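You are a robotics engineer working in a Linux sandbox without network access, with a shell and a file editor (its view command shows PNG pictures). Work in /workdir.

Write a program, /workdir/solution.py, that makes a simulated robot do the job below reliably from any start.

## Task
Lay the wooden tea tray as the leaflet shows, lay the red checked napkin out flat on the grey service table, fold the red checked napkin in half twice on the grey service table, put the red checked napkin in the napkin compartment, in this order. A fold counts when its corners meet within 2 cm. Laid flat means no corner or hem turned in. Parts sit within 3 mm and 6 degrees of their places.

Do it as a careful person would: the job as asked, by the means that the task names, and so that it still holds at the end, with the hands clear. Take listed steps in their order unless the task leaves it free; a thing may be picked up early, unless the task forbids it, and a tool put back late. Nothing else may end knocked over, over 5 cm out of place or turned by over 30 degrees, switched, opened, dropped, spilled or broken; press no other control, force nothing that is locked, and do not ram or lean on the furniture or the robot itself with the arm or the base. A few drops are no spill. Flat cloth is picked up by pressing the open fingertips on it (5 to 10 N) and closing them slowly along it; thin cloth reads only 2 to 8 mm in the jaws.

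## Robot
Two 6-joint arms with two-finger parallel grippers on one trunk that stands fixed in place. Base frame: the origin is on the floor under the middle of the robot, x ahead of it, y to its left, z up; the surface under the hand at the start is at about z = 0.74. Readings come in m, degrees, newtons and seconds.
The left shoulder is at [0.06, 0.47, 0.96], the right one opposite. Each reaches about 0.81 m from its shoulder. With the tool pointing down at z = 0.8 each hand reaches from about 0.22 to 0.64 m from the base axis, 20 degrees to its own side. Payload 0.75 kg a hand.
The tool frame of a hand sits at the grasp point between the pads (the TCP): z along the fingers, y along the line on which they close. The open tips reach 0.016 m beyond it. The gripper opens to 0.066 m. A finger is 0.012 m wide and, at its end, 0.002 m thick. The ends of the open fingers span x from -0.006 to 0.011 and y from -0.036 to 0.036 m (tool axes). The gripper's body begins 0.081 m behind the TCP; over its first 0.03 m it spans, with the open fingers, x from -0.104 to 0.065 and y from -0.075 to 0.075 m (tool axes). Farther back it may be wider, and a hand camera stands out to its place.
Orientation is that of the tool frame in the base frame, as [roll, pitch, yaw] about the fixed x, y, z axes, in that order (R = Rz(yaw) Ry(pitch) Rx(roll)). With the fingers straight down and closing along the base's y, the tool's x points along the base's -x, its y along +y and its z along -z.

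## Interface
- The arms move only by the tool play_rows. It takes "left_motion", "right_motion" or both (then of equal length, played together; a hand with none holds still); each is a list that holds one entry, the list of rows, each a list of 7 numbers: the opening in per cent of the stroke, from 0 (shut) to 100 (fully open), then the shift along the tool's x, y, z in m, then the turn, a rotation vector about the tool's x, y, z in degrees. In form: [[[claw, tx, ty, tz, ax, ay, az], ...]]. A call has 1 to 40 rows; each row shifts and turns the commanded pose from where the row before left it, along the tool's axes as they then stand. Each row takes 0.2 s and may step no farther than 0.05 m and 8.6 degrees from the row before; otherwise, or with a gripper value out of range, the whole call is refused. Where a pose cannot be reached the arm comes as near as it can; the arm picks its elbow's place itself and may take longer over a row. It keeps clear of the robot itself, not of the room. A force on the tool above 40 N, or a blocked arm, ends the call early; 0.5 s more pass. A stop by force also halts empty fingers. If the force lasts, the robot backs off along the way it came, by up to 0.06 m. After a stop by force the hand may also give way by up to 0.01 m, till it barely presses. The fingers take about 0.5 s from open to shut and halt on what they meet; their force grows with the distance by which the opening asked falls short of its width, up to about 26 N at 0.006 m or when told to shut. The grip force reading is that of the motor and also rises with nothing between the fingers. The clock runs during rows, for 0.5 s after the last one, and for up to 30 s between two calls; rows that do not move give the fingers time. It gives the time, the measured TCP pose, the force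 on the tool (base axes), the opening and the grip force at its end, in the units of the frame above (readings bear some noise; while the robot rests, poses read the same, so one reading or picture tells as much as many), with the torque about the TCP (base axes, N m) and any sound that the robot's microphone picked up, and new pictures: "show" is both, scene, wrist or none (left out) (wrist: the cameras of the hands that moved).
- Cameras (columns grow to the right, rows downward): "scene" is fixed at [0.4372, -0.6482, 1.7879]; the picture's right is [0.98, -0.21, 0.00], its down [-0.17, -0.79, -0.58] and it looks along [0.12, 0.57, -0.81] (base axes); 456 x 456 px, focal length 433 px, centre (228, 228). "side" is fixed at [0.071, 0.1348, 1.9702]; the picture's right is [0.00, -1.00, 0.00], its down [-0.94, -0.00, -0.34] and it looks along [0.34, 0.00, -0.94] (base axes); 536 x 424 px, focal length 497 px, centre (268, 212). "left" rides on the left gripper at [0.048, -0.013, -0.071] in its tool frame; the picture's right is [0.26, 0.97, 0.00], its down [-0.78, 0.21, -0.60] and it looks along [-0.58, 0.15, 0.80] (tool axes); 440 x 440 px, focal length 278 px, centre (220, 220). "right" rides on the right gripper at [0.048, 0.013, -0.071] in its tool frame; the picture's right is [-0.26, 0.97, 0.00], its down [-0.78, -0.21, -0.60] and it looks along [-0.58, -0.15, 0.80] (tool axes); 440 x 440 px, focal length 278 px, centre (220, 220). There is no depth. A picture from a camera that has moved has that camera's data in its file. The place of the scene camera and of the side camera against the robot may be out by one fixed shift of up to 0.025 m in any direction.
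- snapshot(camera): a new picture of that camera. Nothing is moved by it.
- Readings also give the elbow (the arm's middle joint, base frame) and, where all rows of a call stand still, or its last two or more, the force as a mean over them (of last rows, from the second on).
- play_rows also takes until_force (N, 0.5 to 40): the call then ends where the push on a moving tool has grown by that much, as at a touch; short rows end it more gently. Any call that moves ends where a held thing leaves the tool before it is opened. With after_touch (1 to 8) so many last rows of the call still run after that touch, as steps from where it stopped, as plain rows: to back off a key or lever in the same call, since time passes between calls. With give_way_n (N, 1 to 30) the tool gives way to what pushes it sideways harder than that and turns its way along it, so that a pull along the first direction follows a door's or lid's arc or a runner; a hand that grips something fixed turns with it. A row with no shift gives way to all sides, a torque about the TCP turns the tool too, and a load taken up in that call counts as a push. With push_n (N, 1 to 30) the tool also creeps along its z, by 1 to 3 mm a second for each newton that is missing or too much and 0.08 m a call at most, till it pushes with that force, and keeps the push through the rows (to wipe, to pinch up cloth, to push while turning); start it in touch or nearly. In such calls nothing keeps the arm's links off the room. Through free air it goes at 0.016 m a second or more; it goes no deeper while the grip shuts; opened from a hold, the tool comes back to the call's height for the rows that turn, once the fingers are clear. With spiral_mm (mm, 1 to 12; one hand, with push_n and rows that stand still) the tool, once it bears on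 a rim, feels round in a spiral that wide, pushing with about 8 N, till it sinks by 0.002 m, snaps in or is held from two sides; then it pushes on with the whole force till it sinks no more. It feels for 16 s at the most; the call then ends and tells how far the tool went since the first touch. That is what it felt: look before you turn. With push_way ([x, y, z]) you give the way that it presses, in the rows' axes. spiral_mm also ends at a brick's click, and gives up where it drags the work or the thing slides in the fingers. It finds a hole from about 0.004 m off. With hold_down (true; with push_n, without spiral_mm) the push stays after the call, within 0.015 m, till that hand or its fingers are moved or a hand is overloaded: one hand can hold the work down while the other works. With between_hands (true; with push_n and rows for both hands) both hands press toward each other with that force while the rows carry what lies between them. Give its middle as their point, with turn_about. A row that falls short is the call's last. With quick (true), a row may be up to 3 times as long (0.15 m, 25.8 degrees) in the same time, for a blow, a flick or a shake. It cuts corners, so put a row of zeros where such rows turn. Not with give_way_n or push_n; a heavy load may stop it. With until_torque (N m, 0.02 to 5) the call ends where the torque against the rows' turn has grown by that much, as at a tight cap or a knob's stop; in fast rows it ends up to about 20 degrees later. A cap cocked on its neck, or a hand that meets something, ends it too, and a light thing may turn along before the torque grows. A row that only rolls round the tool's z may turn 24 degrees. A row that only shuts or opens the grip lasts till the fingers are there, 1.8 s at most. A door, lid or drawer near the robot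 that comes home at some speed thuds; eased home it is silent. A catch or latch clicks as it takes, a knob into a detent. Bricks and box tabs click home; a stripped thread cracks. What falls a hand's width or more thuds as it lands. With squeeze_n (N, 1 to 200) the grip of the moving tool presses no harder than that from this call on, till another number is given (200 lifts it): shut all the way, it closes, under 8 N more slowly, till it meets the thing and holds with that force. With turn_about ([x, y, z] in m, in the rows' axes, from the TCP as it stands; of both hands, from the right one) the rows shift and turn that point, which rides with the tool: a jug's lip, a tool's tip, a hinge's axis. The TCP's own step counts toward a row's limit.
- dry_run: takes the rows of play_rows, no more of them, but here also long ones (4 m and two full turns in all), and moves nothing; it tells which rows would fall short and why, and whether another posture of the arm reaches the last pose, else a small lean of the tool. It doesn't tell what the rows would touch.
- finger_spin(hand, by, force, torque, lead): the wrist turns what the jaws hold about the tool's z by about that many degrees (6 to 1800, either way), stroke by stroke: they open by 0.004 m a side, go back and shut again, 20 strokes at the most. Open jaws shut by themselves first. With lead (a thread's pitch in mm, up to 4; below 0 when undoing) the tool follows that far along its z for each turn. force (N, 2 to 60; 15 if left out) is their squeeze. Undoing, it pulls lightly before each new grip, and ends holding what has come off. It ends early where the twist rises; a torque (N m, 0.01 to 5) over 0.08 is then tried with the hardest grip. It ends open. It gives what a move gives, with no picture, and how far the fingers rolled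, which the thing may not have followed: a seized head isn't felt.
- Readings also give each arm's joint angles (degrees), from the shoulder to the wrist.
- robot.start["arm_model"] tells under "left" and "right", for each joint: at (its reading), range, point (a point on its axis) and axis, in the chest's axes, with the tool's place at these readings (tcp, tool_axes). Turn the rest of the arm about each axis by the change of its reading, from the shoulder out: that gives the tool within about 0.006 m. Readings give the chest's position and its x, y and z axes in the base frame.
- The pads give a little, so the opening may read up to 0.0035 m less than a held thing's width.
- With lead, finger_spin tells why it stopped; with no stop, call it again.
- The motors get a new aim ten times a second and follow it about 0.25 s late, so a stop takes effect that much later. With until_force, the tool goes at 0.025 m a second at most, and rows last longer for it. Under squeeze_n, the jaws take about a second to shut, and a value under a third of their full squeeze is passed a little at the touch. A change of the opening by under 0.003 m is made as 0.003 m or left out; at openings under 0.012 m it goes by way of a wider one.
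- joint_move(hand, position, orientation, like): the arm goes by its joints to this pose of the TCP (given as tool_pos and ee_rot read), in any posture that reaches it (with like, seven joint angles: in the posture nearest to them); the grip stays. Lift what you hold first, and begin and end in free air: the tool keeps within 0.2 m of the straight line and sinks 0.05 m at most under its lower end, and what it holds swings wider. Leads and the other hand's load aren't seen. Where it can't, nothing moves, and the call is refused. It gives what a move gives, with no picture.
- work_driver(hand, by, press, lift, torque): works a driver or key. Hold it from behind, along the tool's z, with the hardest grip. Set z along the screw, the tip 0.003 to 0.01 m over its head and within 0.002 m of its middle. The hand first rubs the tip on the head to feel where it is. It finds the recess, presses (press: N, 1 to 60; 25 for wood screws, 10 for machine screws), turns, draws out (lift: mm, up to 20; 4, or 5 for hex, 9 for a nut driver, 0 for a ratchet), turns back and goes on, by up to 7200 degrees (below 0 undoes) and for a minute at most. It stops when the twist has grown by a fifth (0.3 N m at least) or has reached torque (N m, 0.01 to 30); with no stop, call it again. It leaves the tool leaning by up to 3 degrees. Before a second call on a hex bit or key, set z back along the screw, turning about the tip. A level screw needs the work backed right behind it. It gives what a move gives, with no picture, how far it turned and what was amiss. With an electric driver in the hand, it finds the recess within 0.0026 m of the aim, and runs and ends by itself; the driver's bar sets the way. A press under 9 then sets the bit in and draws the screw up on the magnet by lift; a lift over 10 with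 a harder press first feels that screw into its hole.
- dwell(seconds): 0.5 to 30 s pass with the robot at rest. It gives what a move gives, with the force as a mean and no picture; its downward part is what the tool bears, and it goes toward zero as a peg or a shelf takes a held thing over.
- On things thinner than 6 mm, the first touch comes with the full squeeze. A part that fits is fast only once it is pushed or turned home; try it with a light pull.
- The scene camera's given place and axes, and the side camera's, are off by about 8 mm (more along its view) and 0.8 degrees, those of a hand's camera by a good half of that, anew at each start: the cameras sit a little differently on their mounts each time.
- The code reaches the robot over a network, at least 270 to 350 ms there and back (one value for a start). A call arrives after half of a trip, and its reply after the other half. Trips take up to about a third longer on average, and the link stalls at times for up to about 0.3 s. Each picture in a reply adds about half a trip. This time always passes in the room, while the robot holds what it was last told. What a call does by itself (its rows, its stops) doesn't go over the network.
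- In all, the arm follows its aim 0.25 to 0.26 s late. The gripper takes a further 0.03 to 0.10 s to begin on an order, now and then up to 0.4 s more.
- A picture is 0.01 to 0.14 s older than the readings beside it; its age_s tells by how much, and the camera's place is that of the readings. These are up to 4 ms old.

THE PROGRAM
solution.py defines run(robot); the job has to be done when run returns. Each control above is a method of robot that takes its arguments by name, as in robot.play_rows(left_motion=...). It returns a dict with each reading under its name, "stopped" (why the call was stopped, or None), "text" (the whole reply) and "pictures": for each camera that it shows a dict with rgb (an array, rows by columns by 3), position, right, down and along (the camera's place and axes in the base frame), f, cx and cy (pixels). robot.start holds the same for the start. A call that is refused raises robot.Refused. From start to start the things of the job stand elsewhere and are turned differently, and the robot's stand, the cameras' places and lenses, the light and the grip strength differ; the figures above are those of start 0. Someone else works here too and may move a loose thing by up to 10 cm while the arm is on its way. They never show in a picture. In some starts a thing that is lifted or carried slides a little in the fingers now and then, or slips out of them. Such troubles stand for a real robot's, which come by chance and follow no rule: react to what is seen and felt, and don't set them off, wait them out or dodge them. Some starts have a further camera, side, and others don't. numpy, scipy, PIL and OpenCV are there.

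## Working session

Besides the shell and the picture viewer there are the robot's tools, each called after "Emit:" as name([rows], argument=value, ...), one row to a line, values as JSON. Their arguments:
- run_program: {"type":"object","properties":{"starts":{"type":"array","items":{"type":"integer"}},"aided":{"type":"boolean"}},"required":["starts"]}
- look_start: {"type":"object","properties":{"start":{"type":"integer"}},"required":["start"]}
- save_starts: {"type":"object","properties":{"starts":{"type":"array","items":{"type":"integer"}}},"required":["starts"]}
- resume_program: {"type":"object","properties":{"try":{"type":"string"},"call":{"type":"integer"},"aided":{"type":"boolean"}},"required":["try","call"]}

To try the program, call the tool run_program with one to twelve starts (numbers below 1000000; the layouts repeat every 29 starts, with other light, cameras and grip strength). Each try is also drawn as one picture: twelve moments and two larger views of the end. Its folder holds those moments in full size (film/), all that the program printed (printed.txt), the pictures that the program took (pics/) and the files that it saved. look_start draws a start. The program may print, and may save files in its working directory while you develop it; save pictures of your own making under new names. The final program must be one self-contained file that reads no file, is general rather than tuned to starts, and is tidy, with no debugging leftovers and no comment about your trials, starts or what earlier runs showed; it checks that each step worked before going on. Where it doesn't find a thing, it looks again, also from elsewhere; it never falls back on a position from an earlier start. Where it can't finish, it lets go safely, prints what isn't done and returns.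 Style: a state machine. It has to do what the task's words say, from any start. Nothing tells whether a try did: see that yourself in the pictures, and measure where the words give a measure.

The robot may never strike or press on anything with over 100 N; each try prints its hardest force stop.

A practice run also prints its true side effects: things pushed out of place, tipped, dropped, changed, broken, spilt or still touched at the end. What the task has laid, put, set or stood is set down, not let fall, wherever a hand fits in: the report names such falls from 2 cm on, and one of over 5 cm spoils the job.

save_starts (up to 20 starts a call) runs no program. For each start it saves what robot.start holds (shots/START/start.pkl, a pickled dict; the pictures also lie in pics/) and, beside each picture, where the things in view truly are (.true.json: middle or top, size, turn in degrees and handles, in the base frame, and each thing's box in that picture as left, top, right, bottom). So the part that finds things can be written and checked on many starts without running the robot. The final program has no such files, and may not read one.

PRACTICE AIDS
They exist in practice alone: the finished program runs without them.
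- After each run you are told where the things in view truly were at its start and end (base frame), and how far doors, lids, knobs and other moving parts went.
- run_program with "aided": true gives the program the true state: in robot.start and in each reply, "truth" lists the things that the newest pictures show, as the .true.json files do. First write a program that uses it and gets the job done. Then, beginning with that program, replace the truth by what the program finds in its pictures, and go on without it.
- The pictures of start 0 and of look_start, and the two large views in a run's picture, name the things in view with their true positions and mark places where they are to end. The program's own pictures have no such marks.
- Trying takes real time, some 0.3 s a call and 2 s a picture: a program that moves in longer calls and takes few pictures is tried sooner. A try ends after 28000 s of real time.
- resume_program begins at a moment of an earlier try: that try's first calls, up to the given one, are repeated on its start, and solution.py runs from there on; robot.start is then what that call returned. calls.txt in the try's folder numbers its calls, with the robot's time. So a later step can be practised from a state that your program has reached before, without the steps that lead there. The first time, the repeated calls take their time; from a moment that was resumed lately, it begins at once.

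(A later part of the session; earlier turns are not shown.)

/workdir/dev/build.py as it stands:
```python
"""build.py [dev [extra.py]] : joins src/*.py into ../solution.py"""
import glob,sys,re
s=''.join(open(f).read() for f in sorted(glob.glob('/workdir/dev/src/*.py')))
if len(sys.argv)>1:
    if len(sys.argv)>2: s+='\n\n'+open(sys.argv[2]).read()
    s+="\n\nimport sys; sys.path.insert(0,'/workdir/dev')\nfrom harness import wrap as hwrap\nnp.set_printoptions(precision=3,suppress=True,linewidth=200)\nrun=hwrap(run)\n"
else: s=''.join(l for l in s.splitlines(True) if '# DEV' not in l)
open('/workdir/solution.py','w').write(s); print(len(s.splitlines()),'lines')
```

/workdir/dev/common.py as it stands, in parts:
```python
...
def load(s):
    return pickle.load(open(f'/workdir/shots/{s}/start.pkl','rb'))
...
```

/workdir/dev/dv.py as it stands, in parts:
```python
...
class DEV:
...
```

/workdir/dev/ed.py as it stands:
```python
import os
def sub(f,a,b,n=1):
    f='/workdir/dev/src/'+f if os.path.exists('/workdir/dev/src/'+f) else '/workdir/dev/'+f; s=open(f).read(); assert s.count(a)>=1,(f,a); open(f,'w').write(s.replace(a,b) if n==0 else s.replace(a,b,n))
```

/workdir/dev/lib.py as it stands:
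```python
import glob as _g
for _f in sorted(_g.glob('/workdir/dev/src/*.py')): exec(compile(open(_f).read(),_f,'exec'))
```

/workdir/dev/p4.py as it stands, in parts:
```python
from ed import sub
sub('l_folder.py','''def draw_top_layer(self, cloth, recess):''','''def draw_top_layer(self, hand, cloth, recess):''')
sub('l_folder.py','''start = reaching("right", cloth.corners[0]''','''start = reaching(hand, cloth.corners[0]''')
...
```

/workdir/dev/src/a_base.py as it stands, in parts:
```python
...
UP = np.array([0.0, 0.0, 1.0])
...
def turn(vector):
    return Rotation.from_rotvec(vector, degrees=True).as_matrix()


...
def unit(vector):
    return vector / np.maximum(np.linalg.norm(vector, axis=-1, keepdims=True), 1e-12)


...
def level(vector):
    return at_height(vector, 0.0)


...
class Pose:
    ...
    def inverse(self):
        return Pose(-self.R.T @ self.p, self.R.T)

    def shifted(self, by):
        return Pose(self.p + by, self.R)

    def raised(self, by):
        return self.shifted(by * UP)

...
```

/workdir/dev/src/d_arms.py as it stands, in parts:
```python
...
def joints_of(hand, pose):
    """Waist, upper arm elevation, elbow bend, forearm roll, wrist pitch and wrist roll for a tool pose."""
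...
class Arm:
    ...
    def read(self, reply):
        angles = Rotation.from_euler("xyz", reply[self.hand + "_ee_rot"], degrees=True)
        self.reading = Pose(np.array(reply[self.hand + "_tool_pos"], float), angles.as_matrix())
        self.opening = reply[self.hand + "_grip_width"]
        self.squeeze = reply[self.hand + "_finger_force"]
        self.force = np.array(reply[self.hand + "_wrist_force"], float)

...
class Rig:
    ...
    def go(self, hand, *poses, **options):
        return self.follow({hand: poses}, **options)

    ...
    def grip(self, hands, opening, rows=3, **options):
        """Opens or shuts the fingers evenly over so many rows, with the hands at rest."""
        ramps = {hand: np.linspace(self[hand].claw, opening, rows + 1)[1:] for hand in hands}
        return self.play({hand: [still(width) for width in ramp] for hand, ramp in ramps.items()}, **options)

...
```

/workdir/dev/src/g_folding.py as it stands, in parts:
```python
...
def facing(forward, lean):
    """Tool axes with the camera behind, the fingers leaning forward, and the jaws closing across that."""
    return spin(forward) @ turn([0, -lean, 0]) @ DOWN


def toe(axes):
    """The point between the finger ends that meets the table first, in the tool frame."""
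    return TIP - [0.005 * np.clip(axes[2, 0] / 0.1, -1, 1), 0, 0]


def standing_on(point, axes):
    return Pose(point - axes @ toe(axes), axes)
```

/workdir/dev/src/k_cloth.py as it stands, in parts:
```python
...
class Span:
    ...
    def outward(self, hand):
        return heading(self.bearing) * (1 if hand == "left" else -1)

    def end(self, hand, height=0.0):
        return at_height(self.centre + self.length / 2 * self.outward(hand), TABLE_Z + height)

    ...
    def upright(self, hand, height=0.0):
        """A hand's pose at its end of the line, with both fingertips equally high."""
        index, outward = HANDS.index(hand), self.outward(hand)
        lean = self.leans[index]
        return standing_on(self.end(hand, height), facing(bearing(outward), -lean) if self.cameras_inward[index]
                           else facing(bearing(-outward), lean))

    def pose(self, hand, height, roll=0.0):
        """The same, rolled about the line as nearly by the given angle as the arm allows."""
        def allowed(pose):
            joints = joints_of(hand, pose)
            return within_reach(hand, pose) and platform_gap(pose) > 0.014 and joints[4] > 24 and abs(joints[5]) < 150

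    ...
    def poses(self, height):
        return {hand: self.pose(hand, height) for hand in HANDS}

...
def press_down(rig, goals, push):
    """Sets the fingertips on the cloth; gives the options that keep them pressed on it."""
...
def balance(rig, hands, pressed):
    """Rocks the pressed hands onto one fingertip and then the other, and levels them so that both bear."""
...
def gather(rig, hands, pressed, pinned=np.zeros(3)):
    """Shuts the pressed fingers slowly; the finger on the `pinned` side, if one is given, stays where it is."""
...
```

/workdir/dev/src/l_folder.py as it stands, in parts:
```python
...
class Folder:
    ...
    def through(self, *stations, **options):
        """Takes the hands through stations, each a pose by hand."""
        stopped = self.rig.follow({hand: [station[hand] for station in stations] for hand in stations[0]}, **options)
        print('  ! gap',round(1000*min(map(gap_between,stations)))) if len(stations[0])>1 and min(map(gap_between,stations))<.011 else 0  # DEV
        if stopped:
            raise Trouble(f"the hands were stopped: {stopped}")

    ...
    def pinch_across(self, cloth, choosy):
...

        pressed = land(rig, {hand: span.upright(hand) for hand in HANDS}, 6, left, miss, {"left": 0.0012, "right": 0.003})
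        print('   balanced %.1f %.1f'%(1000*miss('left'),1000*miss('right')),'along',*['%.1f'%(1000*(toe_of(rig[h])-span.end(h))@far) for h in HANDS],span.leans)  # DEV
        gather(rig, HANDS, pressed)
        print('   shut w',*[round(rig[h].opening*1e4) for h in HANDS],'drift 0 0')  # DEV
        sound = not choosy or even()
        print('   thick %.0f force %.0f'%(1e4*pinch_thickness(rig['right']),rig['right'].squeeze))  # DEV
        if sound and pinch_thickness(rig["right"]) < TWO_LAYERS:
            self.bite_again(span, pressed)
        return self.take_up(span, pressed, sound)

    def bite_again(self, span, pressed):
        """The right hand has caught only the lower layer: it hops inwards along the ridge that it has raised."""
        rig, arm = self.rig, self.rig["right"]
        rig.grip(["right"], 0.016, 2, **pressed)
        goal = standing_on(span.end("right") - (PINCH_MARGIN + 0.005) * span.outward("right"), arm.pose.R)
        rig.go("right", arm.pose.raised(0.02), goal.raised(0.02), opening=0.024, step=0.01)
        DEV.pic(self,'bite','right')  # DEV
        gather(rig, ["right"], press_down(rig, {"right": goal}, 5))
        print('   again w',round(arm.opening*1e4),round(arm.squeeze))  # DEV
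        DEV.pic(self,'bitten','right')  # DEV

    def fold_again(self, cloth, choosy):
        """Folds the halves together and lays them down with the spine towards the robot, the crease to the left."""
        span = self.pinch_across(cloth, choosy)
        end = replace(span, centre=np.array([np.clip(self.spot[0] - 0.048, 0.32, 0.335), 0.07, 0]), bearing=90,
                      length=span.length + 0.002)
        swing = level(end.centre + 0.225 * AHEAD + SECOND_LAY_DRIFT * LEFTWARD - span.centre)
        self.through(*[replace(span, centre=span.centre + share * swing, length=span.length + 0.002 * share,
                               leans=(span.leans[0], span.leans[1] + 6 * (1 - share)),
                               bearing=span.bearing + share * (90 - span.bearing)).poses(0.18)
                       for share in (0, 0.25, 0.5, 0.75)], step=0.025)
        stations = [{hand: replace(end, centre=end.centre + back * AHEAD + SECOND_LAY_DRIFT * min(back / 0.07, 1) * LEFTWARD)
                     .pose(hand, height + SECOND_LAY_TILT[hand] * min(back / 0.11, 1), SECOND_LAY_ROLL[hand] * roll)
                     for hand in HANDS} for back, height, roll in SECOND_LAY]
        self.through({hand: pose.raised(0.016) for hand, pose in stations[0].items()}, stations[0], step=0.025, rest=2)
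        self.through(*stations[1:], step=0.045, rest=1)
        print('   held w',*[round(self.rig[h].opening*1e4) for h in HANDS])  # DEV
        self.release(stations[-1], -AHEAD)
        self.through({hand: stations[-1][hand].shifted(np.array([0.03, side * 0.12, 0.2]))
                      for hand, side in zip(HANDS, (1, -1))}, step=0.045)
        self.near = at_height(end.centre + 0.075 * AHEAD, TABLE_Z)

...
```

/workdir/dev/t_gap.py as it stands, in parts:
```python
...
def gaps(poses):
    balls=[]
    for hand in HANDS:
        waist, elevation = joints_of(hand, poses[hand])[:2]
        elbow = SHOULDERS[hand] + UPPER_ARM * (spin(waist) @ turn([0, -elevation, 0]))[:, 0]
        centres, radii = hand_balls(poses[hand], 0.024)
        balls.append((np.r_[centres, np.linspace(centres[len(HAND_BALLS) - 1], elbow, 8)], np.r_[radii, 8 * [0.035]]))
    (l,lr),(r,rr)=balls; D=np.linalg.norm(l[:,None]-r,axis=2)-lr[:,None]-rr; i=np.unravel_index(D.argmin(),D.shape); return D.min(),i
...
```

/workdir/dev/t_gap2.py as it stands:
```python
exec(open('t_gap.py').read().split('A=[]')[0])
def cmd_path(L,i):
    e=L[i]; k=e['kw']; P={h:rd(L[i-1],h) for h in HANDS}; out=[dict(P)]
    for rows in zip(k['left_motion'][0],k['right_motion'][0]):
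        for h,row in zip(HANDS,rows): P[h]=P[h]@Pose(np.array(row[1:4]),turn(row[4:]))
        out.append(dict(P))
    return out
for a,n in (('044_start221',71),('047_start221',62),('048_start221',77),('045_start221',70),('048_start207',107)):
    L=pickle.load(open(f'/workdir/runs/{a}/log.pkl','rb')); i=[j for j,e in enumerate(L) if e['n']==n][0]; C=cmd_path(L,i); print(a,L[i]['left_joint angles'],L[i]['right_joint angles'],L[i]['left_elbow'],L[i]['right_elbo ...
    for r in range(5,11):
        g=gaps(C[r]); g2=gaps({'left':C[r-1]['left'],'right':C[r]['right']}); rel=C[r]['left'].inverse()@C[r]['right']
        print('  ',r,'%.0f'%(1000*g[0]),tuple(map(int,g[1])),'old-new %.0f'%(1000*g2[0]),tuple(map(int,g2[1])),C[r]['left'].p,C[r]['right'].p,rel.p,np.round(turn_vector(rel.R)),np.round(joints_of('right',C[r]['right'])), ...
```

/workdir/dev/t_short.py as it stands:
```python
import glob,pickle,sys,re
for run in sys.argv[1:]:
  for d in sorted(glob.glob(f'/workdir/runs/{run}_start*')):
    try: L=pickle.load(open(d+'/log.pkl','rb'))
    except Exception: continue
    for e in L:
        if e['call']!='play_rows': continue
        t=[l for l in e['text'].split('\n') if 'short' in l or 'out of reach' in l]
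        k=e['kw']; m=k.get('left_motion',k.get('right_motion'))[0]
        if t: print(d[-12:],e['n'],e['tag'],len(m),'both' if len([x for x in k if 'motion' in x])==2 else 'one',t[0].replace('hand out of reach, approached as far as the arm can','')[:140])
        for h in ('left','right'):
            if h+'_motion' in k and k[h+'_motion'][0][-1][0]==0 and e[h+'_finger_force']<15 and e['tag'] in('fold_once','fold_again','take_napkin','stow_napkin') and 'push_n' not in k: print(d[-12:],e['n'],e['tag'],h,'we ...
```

```bash
cd /workdir/dev; cat t_gap.py; cat > t_gap3.py <<'E'
exec(open('t_gap2.py').read().split('for a,n in')[0])
for a,n in (('049_start221',69),):
    L=pickle.load(open(f'/workdir/runs/{a}/log.pkl','rb')); i=[j for j,e in enumerate(L) if e['n']==n][0]; C=cmd_path(L,i); print(L[i]['text'][:900])
    for r in range(0,len(C)):
        g=gaps(C[r]); rel=C[r]['left'].inverse()@C[r]['right']
        print('  ',r,'%.0f'%(1000*g[0]),tuple(map(int,g[1])),C[r]['left'].p,C[r]['right'].p,np.round(C[r]['left'].R[:,2],2),np.round(C[r]['right'].R[:,2],2),np.round(joints_of('right',C[r]['right'])),np.round(joints_of('left',C[r]['left'])))
E
python3 t_gap3.py
```

```text
from lib import *
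import glob,pickle,sys,re
np.set_printoptions(precision=3,suppress=True,linewidth=220)
def rd(e,h): return Pose(np.array(e[h+'_tool_pos']),Rotation.from_euler('xyz',e[h+'_ee_rot'],degrees=True).as_matrix())
def gaps(poses):
    balls=[]
    for hand in HANDS:
        waist, elevation = joints_of(hand, poses[hand])[:2]
        elbow = SHOULDERS[hand] + UPPER_ARM * (spin(waist) @ turn([0, -elevation, 0]))[:, 0]
        centres, radii = hand_balls(poses[hand], 0.024)
        balls.append((np.r_[centres, np.linspace(centres[len(HAND_BALLS) - 1], elbow, 8)], np.r_[radii, 8 * [0.035]]))
    (l,lr),(r,rr)=balls; D=np.linalg.norm(l[:,None]-r,axis=2)-lr[:,None]-rr; i=np.unravel_index(D.argmin(),D.shape); return D.min(),i
A=[];B=[]
for run in sys.argv[1:]:
  for d in sorted(glob.glob(f'/workdir/runs/{run}_start*')):
    L=pickle.load(open(d+'/log.pkl','rb'))
    for i,e in enumerate(L):
        if e['call']!='play_rows' or e['tag'] not in ('fold_again','take_napkin'): continue
        m=re.search(r'row (\d+): the arm would meet the (\w+)',e['text']); k=e['kw']
        P={h:rd(L[i-1],h) for h in HANDS}
        if 'left_motion' in k and 'right_motion' in k:
            for h in HANDS: j=joints_of(h,P[h]); P[h]=pose_of(h,j+joint_lag(j,np.zeros(6)))
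            G=[];Q=[]
            for n,rows in enumerate(zip(k['left_motion'][0],k['right_motion'][0])):
                for h,row in zip(HANDS,rows): P[h]=P[h]@Pose(np.array(row[1:4]),turn(row[4:]))
                G.append(gaps(P)); Q.append(platform_gap(P['right']))
                if m and n+1==int(m.group(1)): break
            g=min(G,key=lambda x:x[0])
            if m and m.group(2)=='other': A.append((G[-1][0],'STOP',d[-12:],e['n'],G[-1][1],np.round([1000*x[0] for x in G],0)))
            else: A.append((g[0],'ok',d[-12:],e['n'],g[1],G.index(g),len(G)))
            if m and m.group(2)=='robot': B.append((Q[-1],'STOP',d[-12:],e['n'],np.round(1000*np.array(Q)),re.search(r'short by (\S+)',e['text']).group(1)))
            else: B.append((min(Q),'ok',d[-12:],e['n']))
for a in sorted(A,key=lambda a:a[0])[:26]: print('%.0f'%(1000*a[0]),*a[1:])
print([('%.0f'%(1000*a[0])) for a in A if a[1]=='STOP'])
for a in sorted(B,key=lambda a:a[0])[:40]: print('%.0f'%(1000*a[0]),*a[1:])
print([('%.0f'%(1000*a[0])) for a in B if a[1]=='STOP'])
time: 169.9
left_tool_pos: [0.4395, 0.0646, 0.9286]
left_ee_rot: [176.1, -1.7, -178.1]
left_wrist_force: [-4.5, 4.2, -2.0]
left_wrist_torque: [-0.02, -0.04, 0.0]
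left_grip_width: 0.0017
left_finger_force: 24.8
left_joint angles: [47.3, 50.8, 0.0, 34.4, -1.2, 98.8, 49.0]
left_elbow: [0.2431, 0.2709, 1.1031]
right_tool_pos: [0.3089, 0.0614, 0.9263]
right_ee_rot: [179.5, 21.9, 179.8]
right_wrist_force: [1.5, 0.4, -1.5]
right_wrist_torque: [0.1, 0.0, 0.03]
right_grip_width: 0.0024
right_finger_force: 10.7
right_joint angles: [71.8, 46.3, 0.0, 46.1, -20.9, 80.6, 74.0]
right_elbow: [0.1411, -0.2249, 1.1239]
right hand out of reach, approached as far as the arm can: row 8 (row 8: the arm would meet the other arm; short by 0.007 m and 0.0 degrees)
left joints allow a turn about the tool's z of: [220.0, -120.0]
right joints allow a turn about the tool's z of: [100.0, 0.0]
chest position: [-0.0, -
   0 4 (7, 6) [0.435 0.067 0.778] [0.308 0.06  0.783] [-0.03  0.09 -1.  ] [ 0.28 -0.   -0.96] [ 70.  23.  43. -17.  65.  77.] [-48.  22.  41.   2.  76. -48.]
   1 6 (7, 6) [0.436 0.067 0.797] [0.306 0.058 0.799] [-0.03  0.08 -1.  ] [ 0.3  -0.01 -0.96] [ 71.  25.  44. -18.  67.  77.] [-48.  23.  40.   2.  78. -48.]
   2 10 (7, 6) [0.437 0.067 0.816] [0.306 0.061 0.821] [-0.04  0.08 -1.  ] [ 0.31  0.   -0.95] [ 71.  26.  43. -18.  68.  77.] [-47.  25.  39.   2.  81. -48.]
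   3 12 (7, 6) [0.438 0.067 0.835] [0.306 0.061 0.84 ] [-0.04  0.08 -1.  ] [ 0.32  0.   -0.95] [ 71.  28.  42. -19.  70.  77.] [-47.  26.  38.   2.  83. -48.]
   4 14 (7, 6) [0.438 0.067 0.855] [0.306 0.061 0.859] [-0.03  0.07 -1.  ] [ 0.34  0.   -0.94] [ 71.  29.  41. -19.  72.  76.] [-47.  27.  36.   1.  86. -48.]
   5 15 (7, 6) [0.439 0.067 0.874] [0.306 0.062 0.878] [-0.03  0.07 -1.  ] [ 0.35  0.01 -0.94] [ 72.  31.  40. -20.  74.  76.] [-47.  28.  34.   1.  88. -48.]
   6 17 (7, 6) [0.439 0.067 0.893] [0.306 0.062 0.897] [-0.03  0.07 -1.  ] [ 0.36  0.01 -0.93] [ 72.  32.  39. -21.  77.  75.] [-47.  29.  31.   1.  92. -48.]
   7 19 (7, 6) [0.44  0.067 0.912] [0.306 0.062 0.916] [-0.03  0.06 -1.  ] [ 0.37  0.01 -0.93] [ 72.  32.  37. -21.  79.  75.] [-47.  29.  28.   1.  95. -49.]
   8 25 (19, 6) [0.44  0.067 0.915] [0.306 0.063 0.936] [-0.05  0.08 -1.  ] [ 0.39  0.01 -0.92] [ 72.  33.  34. -22.  82.  74.] [-47.  27.  23.   1.  99. -49.]
   9 20 (7, 6) [0.45  0.075 0.924] [0.319 0.057 0.931] [-0.04  0.06 -1.  ] [ 0.37  0.04 -0.93] [ 70.  35.  39. -20.  77.  67.] [-46.  28.  24.   1.  98. -53.]
   10 21 (7, 6) [0.461 0.083 0.922] [0.332 0.052 0.931] [-0.04  0.05 -1.  ] [ 0.36  0.08 -0.93] [ 68.  37.  42. -19.  73.  61.] [-44.  28.  24.   1.  98. -57.]
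   11 27 (7, 6) [0.472 0.09  0.914] [0.345 0.048 0.931] [-0.04  0.05 -1.  ] [ 0.35  0.12 -0.93] [ 66.  38.  44. -17.  70.  53.] [-43.  26.  23.   0.  97. -62.]
   12 28 (7, 6) [0.482 0.098 0.914] [0.358 0.044 0.932] [-0.04  0.04 -1.  ] [ 0.33  0.15 -0.93] [ 64.  39.  45. -15.  67.  46.] [-41.  26.  23.   0.  97. -66.]
   13 12 (7, 6) [0.489 0.106 0.928] [0.375 0.043 0.928] [-0.02  0.02 -1.  ] [ 0.31  0.18 -0.93] [ 62.  38.  45. -12.  66.  37.] [-40.  28.  24.   0.  96. -70.]
   14 4 (7, 6) [0.498 0.113 0.928] [0.39  0.039 0.92 ] [-0.01  0.02 -1.  ] [ 0.28  0.2  -0.94] [60. 37. 44. -9. 65. 29.] [-39.  28.  24.   0.  95. -75.]
   15 4 (7, 6) [0.506 0.12  0.928] [0.405 0.036 0.92 ] [-0.    0.01 -1.  ] [ 0.26  0.23 -0.94] [57. 36. 42. -6. 65. 20.] [-38.  28.  24.   1.  95. -79.]
   16 8 (7, 6) [0.515 0.127 0.924] [0.42  0.032 0.92 ] [ 0.01  0.01 -1.  ] [ 0.23  0.25 -0.94] [55. 34. 39. -3. 66. 11.] [-37.  28.  24.   1.  94. -84.]
   17 5 (7, 6) [0.519 0.131 0.928] [0.431 0.03  0.92 ] [ 0.02  0.01 -1.  ] [ 0.26  0.22 -0.94] [55. 33. 37. -6. 67.  7.] [-37.  28.  24.   1.  94. -87.]
   18 6 (7, 6) [0.523 0.134 0.928] [0.441 0.03  0.919] [ 0.03  0.01 -1.  ] [ 0.3   0.2  -0.93] [55. 32. 34. -8. 67.  3.] [-36.  28.  24.   1.  93. -90.]
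   19 9 (7, 6) [0.527 0.137 0.926] [0.452 0.029 0.919] [ 0.03  0.01 -1.  ] [ 0.34  0.19 -0.92] [ 55.  30.  32. -10.  68.  -1.] [-36.  28.  24.   1.  93. -94.]
   20 15 (7, 6) [0.532 0.14  0.92 ] [0.462 0.029 0.919] [ 0.04  0.01 -1.  ] [ 0.38  0.18 -0.91] [ 55.  29.  31. -13.  67.  -5.] [-35.  27.  23.   2.  92. -97.]
   21 22 (7, 6) [0.536 0.144 0.914] [0.473 0.028 0.919] [ 0.03  0.02 -1.  ] [ 0.41  0.17 -0.89] [ 55.  28.  29. -15.  67.  -9.] [ -35.   26.   23.    2.   92. -100.]
   22 24 (7, 6) [0.541 0.148 0.914] [0.483 0.028 0.918] [ 0.04  0.02 -1.  ] [ 0.45  0.16 -0.88] [ 54.  27.  28. -17.  66. -14.] [ -35.   26.   23.    2.   92. -104.]
```

```bash
cd /workdir/dev; cp -r src old/src_049; python3 - <<'E'
from ed import sub
sub('l_folder.py','''        """The right hand has caught only the lower layer: it hops inwards along the ridge that it has raised."""
        rig, arm = self.rig, self.rig["right"]
        rig.grip(["right"], 0.016, 2, **pressed)
        goal = standing_on(span.end("right") - (PINCH_MARGIN + 0.005) * span.outward("right"), arm.pose.R)
        rig.go("right", arm.pose.raised(0.02), goal.raised(0.02), opening=0.024, step=0.01)
        DEV.pic(self,'bite','right')  # DEV
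        gather(rig, ["right"], press_down(rig, {"right": goal}, 5))
''','''        """The right hand has gathered only the lower layer: it leaves that ridge standing and gathers the upper one."""
        rig, arm = self.rig, self.rig["right"]
        rig.grip(["right"], 0.014, 2, **pressed)
        rig.go("right", arm.pose.raised(0.025), step=0.01)
        goal = span.upright("right").shifted(-(PINCH_MARGIN + 0.009) * span.outward("right"))
        rig.go("right", goal.raised(0.025), opening=0.048, rest=2)
        DEV.pic(self,'bite','right')  # DEV
        pressed = press_down(rig, {"right": goal}, 5)
        balance(rig, ["right"], pressed)
        gather(rig, ["right"], pressed)
''')
sub('l_folder.py','''        self.through(*[replace(span, centre=span.centre + share * swing, length=span.length + 0.002 * share,
                               leans=(span.leans[0], span.leans[1] + 6 * (1 - share)),
                               bearing=span.bearing + share * (90 - span.bearing)).poses(0.18)
                       for share in (0, 0.25, 0.5, 0.75)], step=0.025)
''','''        carried = [replace(span, centre=span.centre + share * swing, length=span.length + 0.002 * share,
                           leans=(span.leans[0], span.leans[1] + 3 * (1 - share)),
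                           bearing=span.bearing + share * (90 - span.bearing)) for share in (0, 0.25, 0.5, 0.75)]
        self.through(*[{"left": each.pose("left", 0.18), "right": each.pose("right", 0.165)} for each in carried], step=0.025)
''')
E
cat > x50.py <<'E'
exec(open('/workdir/dev/dv.py').read())
DEV.napkin_only=True; DEV.verbose=False; DEV.trace=False
PINCH_MARGIN=.0075
_land=land
def land(rig, goals, push, across, miss, allowed):
    if allowed['left']<.002:
        g=goals['right']; t=g(toe(g.R)); hinge=np.cross(unit(level(g.R[:,2])),UP)
        R=turn(7*hinge)@g.R
        print('   provoke',np.round(g.R[:,2],2),np.round(R[:,2],2))
        goals=dict(goals,right=standing_on(t,R))
    return _land(rig, goals, push, across, miss, allowed)
E
python3 build.py dev x50.py; grep -n "def standing_on" -A6 src/*.py; grep -n "def toe" -A5 src/*.py; python3 -c "
from lib import *
R=facing(0,18); print(R[:,2]); h=np.cross(unit(level(R[:,2])),UP); print((turn(7*h)@R)[:,2])"
```

```text
2093 lines
src/g_folding.py:15:def standing_on(point, axes):
src/g_folding.py-16-    return Pose(point - axes @ toe(axes), axes)
src/g_folding.py:10:def toe(axes):
src/g_folding.py-11-    """The point between the finger ends that meets the table first, in the tool frame."""
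src/g_folding.py-12-    return TIP - [0.005 * np.clip(axes[2, 0] / 0.1, -1, 1), 0, 0]
src/g_folding.py-13-
src/g_folding.py-14-
src/g_folding.py-15-def standing_on(point, axes):
--
src/k_cloth.py:96:def toe_of(arm):
src/k_cloth.py-97-    return arm.pose(toe(arm.pose.R))
src/k_cloth.py-98-
src/k_cloth.py-99-
src/k_cloth.py-100-def fingertip_heights(arm):
src/k_cloth.py-101-    return toe_of(arm)[2] + arm.pose.R[2, 1] * arm.opening * np.array([-0.5, 0.5])
[ 0.30901699  0.         -0.95105652]
[ 0.42261826  0.         -0.90630779]
```

```bash
cd /workdir/dev; python3 - <<'E'
from ed import sub
sub('l_folder.py','''            self.bite_again(span, pressed)
''','''            span = replace(span, leans=(span.leans[0], span.leans[1] + 4))
            self.bite_again(span, pressed)
''')
E
python3 build.py dev x50.py
```

```text
2094 lines
```

Emit:
run_program(starts=[205,206,209,210,211,213,214,215,221,224,227,228], aided=true)

```text
start 205: the program ran to its end; ended at 333 s after 145 calls; force stops 0; side effects: none; picture: runs/050_start205/film.png
truly, at the start (base frame, m): small steel teapot middle [0.498, 0.237, 0.78], turned -171.0 degrees; tea infuser middle [0.292, 0.216, 0.764], turned 12.0 degrees; teapot lid middle [0.288, 0.348, 0.755], turned 26.0 degrees; clay cup middle [0.427, 0.385, 0.771], turned -132.0 degrees; red checked napkin middle [0.414, 0.011, 0.74], its own corners [[0.22, 0.147, 0.741], [0.278, -0.171, 0.741], [0.597, -0.12, 0.741], [0.539, 0.198, 0.741]], 100% lying open; grey service table top [0.52, 0.04, 0.74], turned -90.0 degrees; napkin compartment top [0.319, -0.305, 0.746], turned -90.0 degrees; wooden tea tray middle [0.388, -0.305, 0.753], turned -90.0 degrees; tea tray leaflet middle [0.705, -0.183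, 0.873], turned -98.0 degrees
truly, at the end (base frame, m): small steel teapot middle [0.525, 0.243, 0.78], turned -164.0 degrees; tea infuser middle [0.292, 0.216, 0.764], turned 12.0 degrees; teapot lid middle [0.288, 0.348, 0.755], turned 26.0 degrees; clay cup middle [0.427, 0.385, 0.771], turned -132.0 degrees; red checked napkin middle [0.336, -0.3, 0.749], its own corners [[0.419, -0.224, 0.746], [0.41, -0.226, 0.75], [0.411, -0.225, 0.749], [0.413, -0.224, 0.748]], 26% lying open; grey service table top [0.52, 0.04, 0.74], turned -90.0 degrees; napkin compartment top [0.319, -0.305, 0.746], turned -90.0 degrees; wooden tea tray middle [0.388, -0.305, 0.753], turned -90.0 degrees
Done. | real 721

start 206: the program ran to its end; ended at 285 s after 117 calls; force stops 0; side effects: none; picture: runs/050_start206/film.png
truly, at the start (base frame, m): small steel teapot middle [0.762, 0.454, 0.78], turned 132.0 degrees; tea infuser middle [0.436, 0.349, 0.764], turned -46.0 degrees; teapot lid middle [0.539, 0.218, 0.755], turned -156.0 degrees; clay cup middle [0.579, 0.334, 0.771], turned -178.0 degrees; red checked napkin middle [0.46, 0.023, 0.74], its own corners [[0.298, 0.195, 0.741], [0.291, -0.128, 0.741], [0.613, -0.142, 0.741], [0.621, 0.181, 0.741]], 100% lying open; grey service table top [0.62, 0.04, 0.74], turned -90.0 degrees; napkin compartment top [0.419, -0.305, 0.746], turned -90.0 degrees
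truly, at the end (base frame, m): small steel teapot middle [0.762, 0.454, 0.78], turned 132.0 degrees; tea infuser middle [0.436, 0.349, 0.764], turned -46.0 degrees; teapot lid middle [0.539, 0.218, 0.755], turned -156.0 degrees; clay cup middle [0.579, 0.334, 0.771], turned -178.0 degrees; red checked napkin middle [0.421, -0.31, 0.752], its own corners [[0.487, -0.238, 0.747], [0.503, -0.241, 0.749], [0.504, -0.23, 0.747], [0.487, -0.231, 0.748]], 27% lying open; grey service table top [0.62, 0.04, 0.74], turned -90.0 degrees; napkin compartment top [0.419, -0.305, 0.746], turned -90.0 degrees; wooden tea tray middle [0.488, -0.305, 0.753], turned -90.0 degrees
Done. | real 663

start 209: the program ran to its end; ended at 322 s after 126 calls; force stops 0; side effects: none; picture: runs/050_start209/film.png
truly, at the start (base frame, m): small steel teapot middle [0.632, 0.411, 0.78], turned -107.0 degrees; tea infuser middle [0.369, 0.424, 0.764], turned -143.0 degrees; teapot lid middle [0.504, 0.427, 0.755], turned -7.0 degrees; clay cup middle [0.445, 0.268, 0.771], turned -31.0 degrees; red checked napkin middle [0.382, 0.054, 0.74], its own corners [[0.22, 0.226, 0.741], [0.213, -0.097, 0.74], [0.536, -0.111, 0.741], [0.543, 0.212, 0.741]], 100% lying open; grey service table top [0.57, 0.09, 0.74], turned -90.0 degrees; napkin compartment top [0.369, -0.255, 0.746], turned -90.0 degrees; wooden tea tray middle [0.438, -0.255, 0.753], turned -90.0 degrees
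truly, at the end (base frame, m): small steel teapot middle [0.632, 0.411, 0.78], turned -107.0 degrees; tea infuser middle [0.369, 0.424, 0.764], turned -143.0 degrees; teapot lid middle [0.504, 0.427, 0.755], turned -7.0 degrees; clay cup middle [0.445, 0.268, 0.771], turned -31.0 degrees; red checked napkin middle [0.375, -0.241, 0.75], its own corners [[0.452, -0.166, 0.747], [0.452, -0.168, 0.749], [0.446, -0.161, 0.749], [0.453, -0.165, 0.748]], 26% lying open; grey service table top [0.57, 0.09, 0.74], turned -90.0 degrees; napkin compartment top [0.369, -0.255, 0.746], turned -90.0 degrees; wooden tea tray middle [0.438, -0.255, 0.753], turned -90.0 degrees
Done. | real 635

start 210: the program ran to its end; ended at 390 s after 157 calls; force stops 0; side effects: none; picture: runs/050_start210/film.png
truly, at the start (base frame, m): small steel teapot middle [0.444, 0.266, 0.78], turned -73.0 degrees; tea infuser middle [0.314, 0.29, 0.764], turned 110.0 degrees; teapot lid middle [0.454, 0.403, 0.755], turned -89.0 degrees; clay cup middle [0.693, 0.258, 0.771], turned 122.0 degrees; red checked napkin middle [0.438, 0.034, 0.74], its own corners [[0.239, 0.162, 0.741], [0.31, -0.154, 0.741], [0.626, -0.089, 0.741], [0.555, 0.226, 0.741]], 100% lying open; grey service table top [0.52, 0.04, 0.74], turned -90.0 degrees; napkin compartment top [0.319, -0.305, 0.746], turned -90.0 degrees; wooden tea tray middle [0.388, -0.305, 0.753], turned -90.0 degrees; tea tray leaflet middle [0.751, -0.067, 0.873], turned -90.0 degrees
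truly, at the end (base frame, m): small steel teapot middle [0.456, 0.264, 0.78], turned -52.0 degrees; tea infuser middle [0.314, 0.29, 0.764], turned 110.0 degrees; teapot lid middle [0.454, 0.403, 0.755], turned -89.0 degrees; clay cup middle [0.693, 0.258, 0.771], turned 122.0 degrees; red checked napkin middle [0.329, -0.305, 0.752], its own corners [[0.389, -0.226, 0.747], [0.402, -0.224, 0.749], [0.409, -0.228, 0.748], [0.396, -0.226, 0.747]], 26% lying open; grey service table top [0.52, 0.04, 0.74], turned -90.0 degrees; napkin compartment top [0.319, -0.305, 0.746], turned -90.0 degrees; wooden tea tray middle [0.388, -0.305, 0.753], turned -90.0 degrees
Done. | real 737

start 211: the program ran to its end; ended at 328 s after 140 calls; force stops 0; side effects: none; picture: runs/050_start211/film.png
truly, at the start (base frame, m): small steel teapot middle [0.56, 0.443, 0.78], turned 32.0 degrees; tea infuser middle [0.292, 0.388, 0.764], turned -69.0 degrees; teapot lid middle [0.387, 0.442, 0.755], turned -68.0 degrees; clay cup middle [0.42, 0.318, 0.771], turned -158.0 degrees; red checked napkin middle [0.433, 0.08, 0.741], its own corners [[0.254, 0.235, 0.741], [0.279, -0.087, 0.741], [0.601, -0.069, 0.744], [0.577, 0.253, 0.741]], 100% lying open; grey service table top [0.52, 0.04, 0.74], turned -90.0 degrees; napkin compartment top [0.319, -0.305, 0.746], turned -90.0 degrees; wooden tea tray middle [0.388, -0.305, 0.753], turned -90.0 degrees
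truly, at the end (base frame, m): small steel teapot middle [0.56, 0.443, 0.78], turned 32.0 degrees; tea infuser middle [0.292, 0.388, 0.764], turned -69.0 degrees; teapot lid middle [0.387, 0.442, 0.755], turned -68.0 degrees; clay cup middle [0.42, 0.318, 0.771], turned -158.0 degrees; red checked napkin middle [0.316, -0.299, 0.753], its own corners [[0.41, -0.237, 0.747], [0.371, -0.211, 0.748], [0.368, -0.203, 0.747], [0.401, -0.24, 0.748]], 27% lying open; grey service table top [0.52, 0.04, 0.74], turned -90.0 degrees; napkin compartment top [0.319, -0.305, 0.746], turned -90.0 degrees; wooden tea tray middle [0.388, -0.305, 0.753], turned -90.0 degrees
Done. | real 716

start 213: the program ran to its end; ended at 278 s after 112 calls; force stops 0; side effects: none; picture: runs/050_start213/film.png
truly, at the start (base frame, m): small steel teapot middle [0.668, 0.233, 0.78], turned 18.0 degrees; tea infuser middle [0.474, 0.214, 0.764], turned -36.0 degrees; teapot lid middle [0.388, 0.38, 0.755], turned 98.0 degrees; clay cup middle [0.506, 0.352, 0.771], turned -106.0 degrees; red checked napkin middle [0.382, -0.008, 0.74], its own corners [[0.198, 0.141, 0.741], [0.233, -0.18, 0.741], [0.555, -0.151, 0.741], [0.52, 0.17, 0.741]], 100% lying open; grey service table top [0.52, 0.04, 0.74], turned -90.0 degrees; napkin compartment top [0.319, -0.305, 0.746], turned -90.0 degrees; wooden tea tray middle [0.388, -0.305, 0.753], turned -90.0 degrees
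truly, at the end (base frame, m): small steel teapot middle [0.668, 0.233, 0.78], turned 18.0 degrees; tea infuser middle [0.516, 0.213, 0.764], turned -47.0 degrees; teapot lid middle [0.388, 0.38, 0.755], turned 98.0 degrees; clay cup middle [0.506, 0.352, 0.771], turned -106.0 degrees; red checked napkin middle [0.32, -0.313, 0.752], its own corners [[0.388, -0.235, 0.747], [0.394, -0.236, 0.749], [0.397, -0.24, 0.748], [0.394, -0.237, 0.747]], 25% lying open; grey service table top [0.52, 0.04, 0.74], turned -90.0 degrees; napkin compartment top [0.319, -0.305, 0.746], turned -90.0 degrees; wooden tea tray middle [0.388, -0.305, 0.753], turned -90.0 degrees
Done. | real 587

start 214: the program ran to its end; ended at 282 s after 118 calls; force stops 0; side effects: none; picture: runs/050_start214/film.png
truly, at the start (base frame, m): small steel teapot middle [0.554, 0.366, 0.78], turned 119.0 degrees; tea infuser middle [0.407, 0.377, 0.764], turned -174.0 degrees; teapot lid middle [0.228, 0.207, 0.755], turned -99.0 degrees; clay cup middle [0.293, 0.43, 0.771], turned -39.0 degrees; red checked napkin middle [0.421, 0.075, 0.74], its own corners [[0.322, 0.29, 0.741], [0.212, -0.014, 0.741], [0.514, -0.13, 0.741], [0.624, 0.174, 0.741]], 100% lying open; grey service table top [0.52, 0.04, 0.74], turned -90.0 degrees; napkin compartment top [0.319, -0.305, 0.746], turned -90.0 degrees; wooden tea tray middle [0.388, -0.305, 0.753], turned -90.0 degrees
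truly, at the end (base frame, m): small steel teapot middle [0.554, 0.366, 0.78], turned 119.0 degrees; tea infuser middle [0.407, 0.377, 0.764], turned -174.0 degrees; teapot lid middle [0.228, 0.207, 0.755], turned -99.0 degrees; clay cup middle [0.293, 0.43, 0.771], turned -39.0 degrees; red checked napkin middle [0.322, -0.31, 0.75], its own corners [[0.394, -0.239, 0.747], [0.394, -0.235, 0.75], [0.397, -0.232, 0.748], [0.396, -0.229, 0.747]], 26% lying open; grey service table top [0.52, 0.04, 0.74], turned -90.0 degrees; napkin compartment top [0.319, -0.305, 0.746], turned -90.0 degrees; wooden tea tray middle [0.388, -0.305, 0.753], turned -90.0 degrees; tea tray leaflet middle [0.698, -0.271, 0.873], turned -88.0 degrees
Done. | real 594

start 215: the program ran to its end; ended at 310 s after 120 calls; force stops 0; side effects: none; picture: runs/050_start215/film.png
truly, at the start (base frame, m): small steel teapot middle [0.331, 0.482, 0.78], turned 155.0 degrees; tea infuser middle [0.491, 0.341, 0.764], turned 35.0 degrees; teapot lid middle [0.369, 0.279, 0.755], turned -64.0 degrees; clay cup middle [0.28, 0.373, 0.771], turned -2.0 degrees; red checked napkin middle [0.395, 0.083, 0.74], its own corners [[0.233, 0.255, 0.741], [0.226, -0.068, 0.741], [0.548, -0.082, 0.741], [0.556, 0.241, 0.741]], 100% lying open; grey service table top [0.52, 0.09, 0.74], turned -90.0 degrees; napkin compartment top [0.319, -0.255, 0.746], turned -90.0 degrees; wooden tea tray middle [0.388, -0.255, 0.753], turned -90.0 degrees; tea tray leaflet middle [0.727, -0.086, 0.873], turned -83.0 degrees
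truly, at the end (base frame, m): small steel teapot middle [0.331, 0.482, 0.78], turned 155.0 degrees; tea infuser middle [0.491, 0.341, 0.764], turned 35.0 degrees; teapot lid middle [0.369, 0.279, 0.755], turned -64.0 degrees; clay cup middle [0.28, 0.373, 0.771], turned -2.0 degrees; red checked napkin middle [0.323, -0.258, 0.751], its own corners [[0.391, -0.18, 0.747], [0.395, -0.179, 0.749], [0.401, -0.182, 0.748], [0.398, -0.182, 0.747]], 25% lying open; grey service table top [0.52, 0.09, 0.74], turned -90.0 degrees; napkin compartment top [0.319, -0.255, 0.746], turned -90.0 degrees; wooden tea tray middle [0.388, -0.255, 0.753], turned -90.0 degrees
Done. | real 639

start 221: the program ran to its end; ended at 341 s after 143 calls; force stops 0; side effects: none; picture: runs/050_start221/film.png
truly, at the start (base frame, m): small steel teapot middle [0.497, 0.481, 0.78], turned 83.0 degrees; tea infuser middle [0.475, 0.278, 0.764], turned 87.0 degrees; teapot lid middle [0.439, 0.614, 0.755], turned -130.0 degrees; clay cup middle [0.295, 0.311, 0.771], turned -60.0 degrees; red checked napkin middle [0.394, 0.062, 0.74], its own corners [[0.315, 0.284, 0.741], [0.189, -0.007, 0.715], [0.465, -0.132, 0.771], [0.604, 0.142, 0.741]], 100% lying open; grey service table top [0.57, 0.09, 0.74], turned -90.0 degrees; napkin compartment top [0.369, -0.255, 0.746], turned -90.0 degrees; wooden tea tray middle [0.438, -0.255, 0.753], turned -90.0 degrees
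truly, at the end (base frame, m): small steel teapot middle [0.497, 0.481, 0.78], turned 83.0 degrees; tea infuser middle [0.475, 0.278, 0.764], turned 87.0 degrees; teapot lid middle [0.439, 0.614, 0.755], turned -130.0 degrees; clay cup middle [0.295, 0.311, 0.771], turned -60.0 degrees; red checked napkin middle [0.373, -0.258, 0.75], its own corners [[0.453, -0.181, 0.747], [0.446, -0.182, 0.749], [0.44, -0.177, 0.748], [0.444, -0.178, 0.748]], 27% lying open; grey service table top [0.57, 0.09, 0.74], turned -90.0 degrees; napkin compartment top [0.369, -0.255, 0.746], turned -90.0 degrees; wooden tea tray middle [0.438, -0.255, 0.753], turned -90.0 degrees
Done. | real 661

start 224: the program ran to its end; ended at 319 s after 134 calls; force stops 0; side effects: none; picture: runs/050_start224/film.png
truly, at the start (base frame, m): small steel teapot middle [0.551, 0.509, 0.78], turned -7.0 degrees; tea infuser middle [0.471, 0.34, 0.764], turned 47.0 degrees; teapot lid middle [0.632, 0.29, 0.755], turned 68.0 degrees; clay cup middle [0.289, 0.48, 0.771], turned 123.0 degrees; red checked napkin middle [0.452, 0.127, 0.74], its own corners [[0.279, 0.287, 0.741], [0.294, -0.035, 0.741], [0.617, -0.027, 0.741], [0.602, 0.296, 0.741]], 100% lying open; grey service table top [0.57, 0.09, 0.74], turned -90.0 degrees; napkin compartment top [0.369, -0.255, 0.746], turned -90.0 degrees; wooden tea tray middle [0.438, -0.255, 0.753], turned -90.0 degrees
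truly, at the end (base frame, m): small steel teapot middle [0.551, 0.509, 0.78], turned -7.0 degrees; tea infuser middle [0.471, 0.34, 0.764], turned 47.0 degrees; teapot lid middle [0.632, 0.29, 0.755], turned 68.0 degrees; clay cup middle [0.289, 0.48, 0.771], turned 123.0 degrees; red checked napkin middle [0.378, -0.256, 0.75], its own corners [[0.462, -0.182, 0.747], [0.454, -0.184, 0.75], [0.453, -0.181, 0.749], [0.453, -0.181, 0.748]], 26% lying open; grey service table top [0.57, 0.09, 0.74], turned -90.0 degrees; napkin compartment top [0.369, -0.255, 0.746], turned -90.0 degrees; wooden tea tray middle [0.438, -0.255, 0.753], turned -90.0 degrees
Done. | real 656

start 227: the program ran to its end; ended at 306 s after 128 calls; force stops 0; side effects: none; picture: runs/050_start227/film.png
truly, at the start (base frame, m): small steel teapot middle [0.588, 0.442, 0.78], turned 53.0 degrees; tea infuser middle [0.51, 0.288, 0.764], turned 6.0 degrees; teapot lid middle [0.339, 0.27, 0.755], turned -105.0 degrees; clay cup middle [0.45, 0.42, 0.771], turned -104.0 degrees; red checked napkin middle [0.435, 0.051, 0.741], its own corners [[0.327, 0.257, 0.755], [0.231, -0.048, 0.741], [0.538, -0.149, 0.741], [0.632, 0.16, 0.741]], 100% lying open; grey service table top [0.52, 0.04, 0.74], turned -90.0 degrees; napkin compartment top [0.319, -0.305, 0.746], turned -90.0 degrees; wooden tea tray middle [0.388, -0.305, 0.753], turned -90.0 degrees; tea tray leaflet middle [0.697, -0.17, 0.873], turned -91.0 degrees
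truly, at the end (base frame, m): small steel teapot middle [0.588, 0.442, 0.78], turned 53.0 degrees; tea infuser middle [0.51, 0.288, 0.764], turned 6.0 degrees; teapot lid middle [0.339, 0.27, 0.755], turned -105.0 degrees; clay cup middle [0.45, 0.42, 0.771], turned -104.0 degrees; red checked napkin middle [0.315, -0.316, 0.751], its own corners [[0.387, -0.238, 0.747], [0.381, -0.231, 0.749], [0.386, -0.228, 0.747], [0.367, -0.24, 0.747]], 27% lying open; grey service table top [0.52, 0.04, 0.74], turned -90.0 degrees; napkin compartment top [0.319, -0.305, 0.746], turned -90.0 degrees; wooden tea tray middle [0.388, -0.305, 0.753], turned -90.0 degrees
Done. | real 652

start 228: the program ran to its end; ended at 231 s after 97 calls; force stops 0; side effects: none; picture: runs/050_start228/film.png
truly, at the start (base frame, m): small steel teapot middle [0.621, 0.435, 0.78], turned 65.0 degrees; tea infuser middle [0.486, 0.323, 0.764], turned 172.0 degrees; teapot lid middle [0.316, 0.312, 0.755], turned 99.0 degrees; clay cup middle [0.493, 0.578, 0.771], turned -99.0 degrees; red checked napkin middle [0.468, 0.088, 0.74], its own corners [[0.337, 0.285, 0.741], [0.276, -0.032, 0.741], [0.592, -0.1, 0.741], [0.653, 0.217, 0.741]], 100% lying open; grey service table top [0.57, 0.09, 0.74], turned -90.0 degrees; napkin compartment top [0.369, -0.255, 0.746], turned -90.0 degrees; wooden tea tray middle [0.438, -0.255, 0.753], turned -90.0 degrees
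truly, at the end (base frame, m): small steel teapot middle [0.621, 0.435, 0.78], turned 65.0 degrees; tea infuser middle [0.486, 0.323, 0.764], turned 172.0 degrees; teapot lid middle [0.316, 0.312, 0.755], turned 99.0 degrees; clay cup middle [0.493, 0.578, 0.771], turned -99.0 degrees; red checked napkin middle [0.422, 0.119, 0.746], its own corners [[0.468, -0.006, 0.741], [0.485, 0.01, 0.741], [0.545, 0.213, 0.741], [0.438, 0.174, 0.742]], 35% lying open; grey service table top [0.57, 0.09, 0.74], turned -90.0 degrees; napkin compartment top [0.369, -0.255, 0.746], turned -90.0 degrees; wooden tea tray middle [0.438, -0.255, 0.753], turned -90.0 degrees
Not done: fold the napkin twice; put the napkin in its compartment | real 484
```

```bash
cd /workdir/dev; python3 t_all.py 050; python3 t_short.py 050 | grep -v weak; cd ../runs; for d in 050_start*; do echo "== $d $(grep -E "thick|again w|held w|: |stripes" $d/out.txt | cut -c1-100 | tr '\n' '|')"; done
```

```text
050/205 F1   2   2  -1   7 st 14 | a   5  -1  -2  -3 b  -3   0   2   0 M  9 | a   6  -0  -2  -3 b   1   1  -0  -1 M 10 | 0-1:   7   5   9
050/206 F1   2   7   1   7 st 18 | a  -7  -8   7   8 b  -2   3  10 -10 M 21 | a  -8  -8   9   8 b  -3   4   5  -6 M 19 | 0-1: -14 -12 -16
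050/209 F1 -11   5  -4   4 st 10 | a  -0   6   3  -9 b  -7  -2   2   7 M 18 | a   1   2  -5   1 b  -1  -0   4  -3 M  9 | 0-1:   9   3   0
050/210 F1  -8   5  -3   5 st 12 | a -14   2  16  -4 b  -3  -2  -1   6 M 30 | a -10  -3  10   3 b   1   0  -3   2 M 20 | 0-1:  -9 -11 -13
050/211 F1  -4   5  -2   5 st 15 | a  10   2  -9  -3 b  -8 -13  19   2 M 34 | a  22  13 -19 -16 b -15 -18  20  12 M 54 | 0-1:  12  27  38
050/213 F1  -6   3  -1   5 st 14 | a  -4   7   8 -10 b  -9  -1   1   9 M 20 | a  -5   1   4   1 b   2  -0  -3   1 M 10 | 0-1:   6   1  -6
050/214 F1  -3   3  -2  12 st 16 | a  -6   2   5  -1 b  -8   3   5   0 M 17 | a  -1   1   2  -1 b  -5   5   2  -1 M 10 | 0-1:  -5  -6  -0
050/215 F1  -7   5  -1   5 st 13 | a  -5   5   8  -8 b  -5  -1  -0   6 M 18 | a  -5   2   5  -1 b   1  -1  -1   2 M 10 | 0-1:   3   3  -4
050/221 F1  -7   6  -1   4 st 14 | a   3   2  -1  -3 b  -7   2   5   1 M 13 | a   7  -2  -6   0 b  -2   2   3  -3 M 14 | 0-1:   7   9   7
050/224 F1  -6   5   0   4 st 13 | a   6  -1  -0  -4 b  -4   1   2   1 M 11 | a   6  -3  -3  -1 b   0   1   1  -2 M  9 | 0-1:  10  14   8
050/227 F1  -2   5   0  10 st 14 | a   4  -8   6  -2 b -12   0   8   3 M 20 | a   6 -14   6   1 b  -4  -4   6   3 M 22 | 0-1:   7   6   5
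050/228 F1  -5   4  -2   8 st 13 | a  86 -89 -77  79 b -60  -8 105 -38 M232 | 0-1:   7
== 050_start205    stripes 17,-28|   thick 30 force 23|   again w 48 5|   held w 19 44|
== 050_start206    stripes 18,-27|   thick 31 force 3|   again w 35 7|   held w 15 32|
== 050_start209    stripes 17,-26|   thick 43 force 7|   held w 17 17|
== 050_start210 fold_once: the napkin has slipped out of the fingers|   stripes 18,-26|   thick 36 force 3|   held w 19 16|
== 050_start211    stripes 17,-25|   thick 28 force 24|   again w 29 24|   held w 22 29|
== 050_start213    stripes 19,-28|   thick 35 force 6|   held w 15 15|
== 050_start214    stripes 20,-26|   thick 35 force 7|   held w 16 32|
== 050_start215    stripes 20,-25|   thick 36 force 6|   held w 19 22|
== 050_start221    stripes 20,-26|   thick 43 force 5|   held w 17 37|
== 050_start224    stripes 18,-26|   thick 30 force 33|   again w 41 11|   held w 21 35|
== 050_start227    stripes 19,-24|   thick 24 force 6|   again w 26 15|   held w 15 26|
== 050_start228    stripes 19,-27|   thick 9 force 25|   again w 101 31|   held w 18 98|check_second_fold: the napkin doesn't lie folded twice|check_second_fold: the napkin doesn't lie folded twice|check_second_fold: the napkin doesn't lie folded twice|Not done: fold the napkin twice; put the napkin in its compartment|
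```

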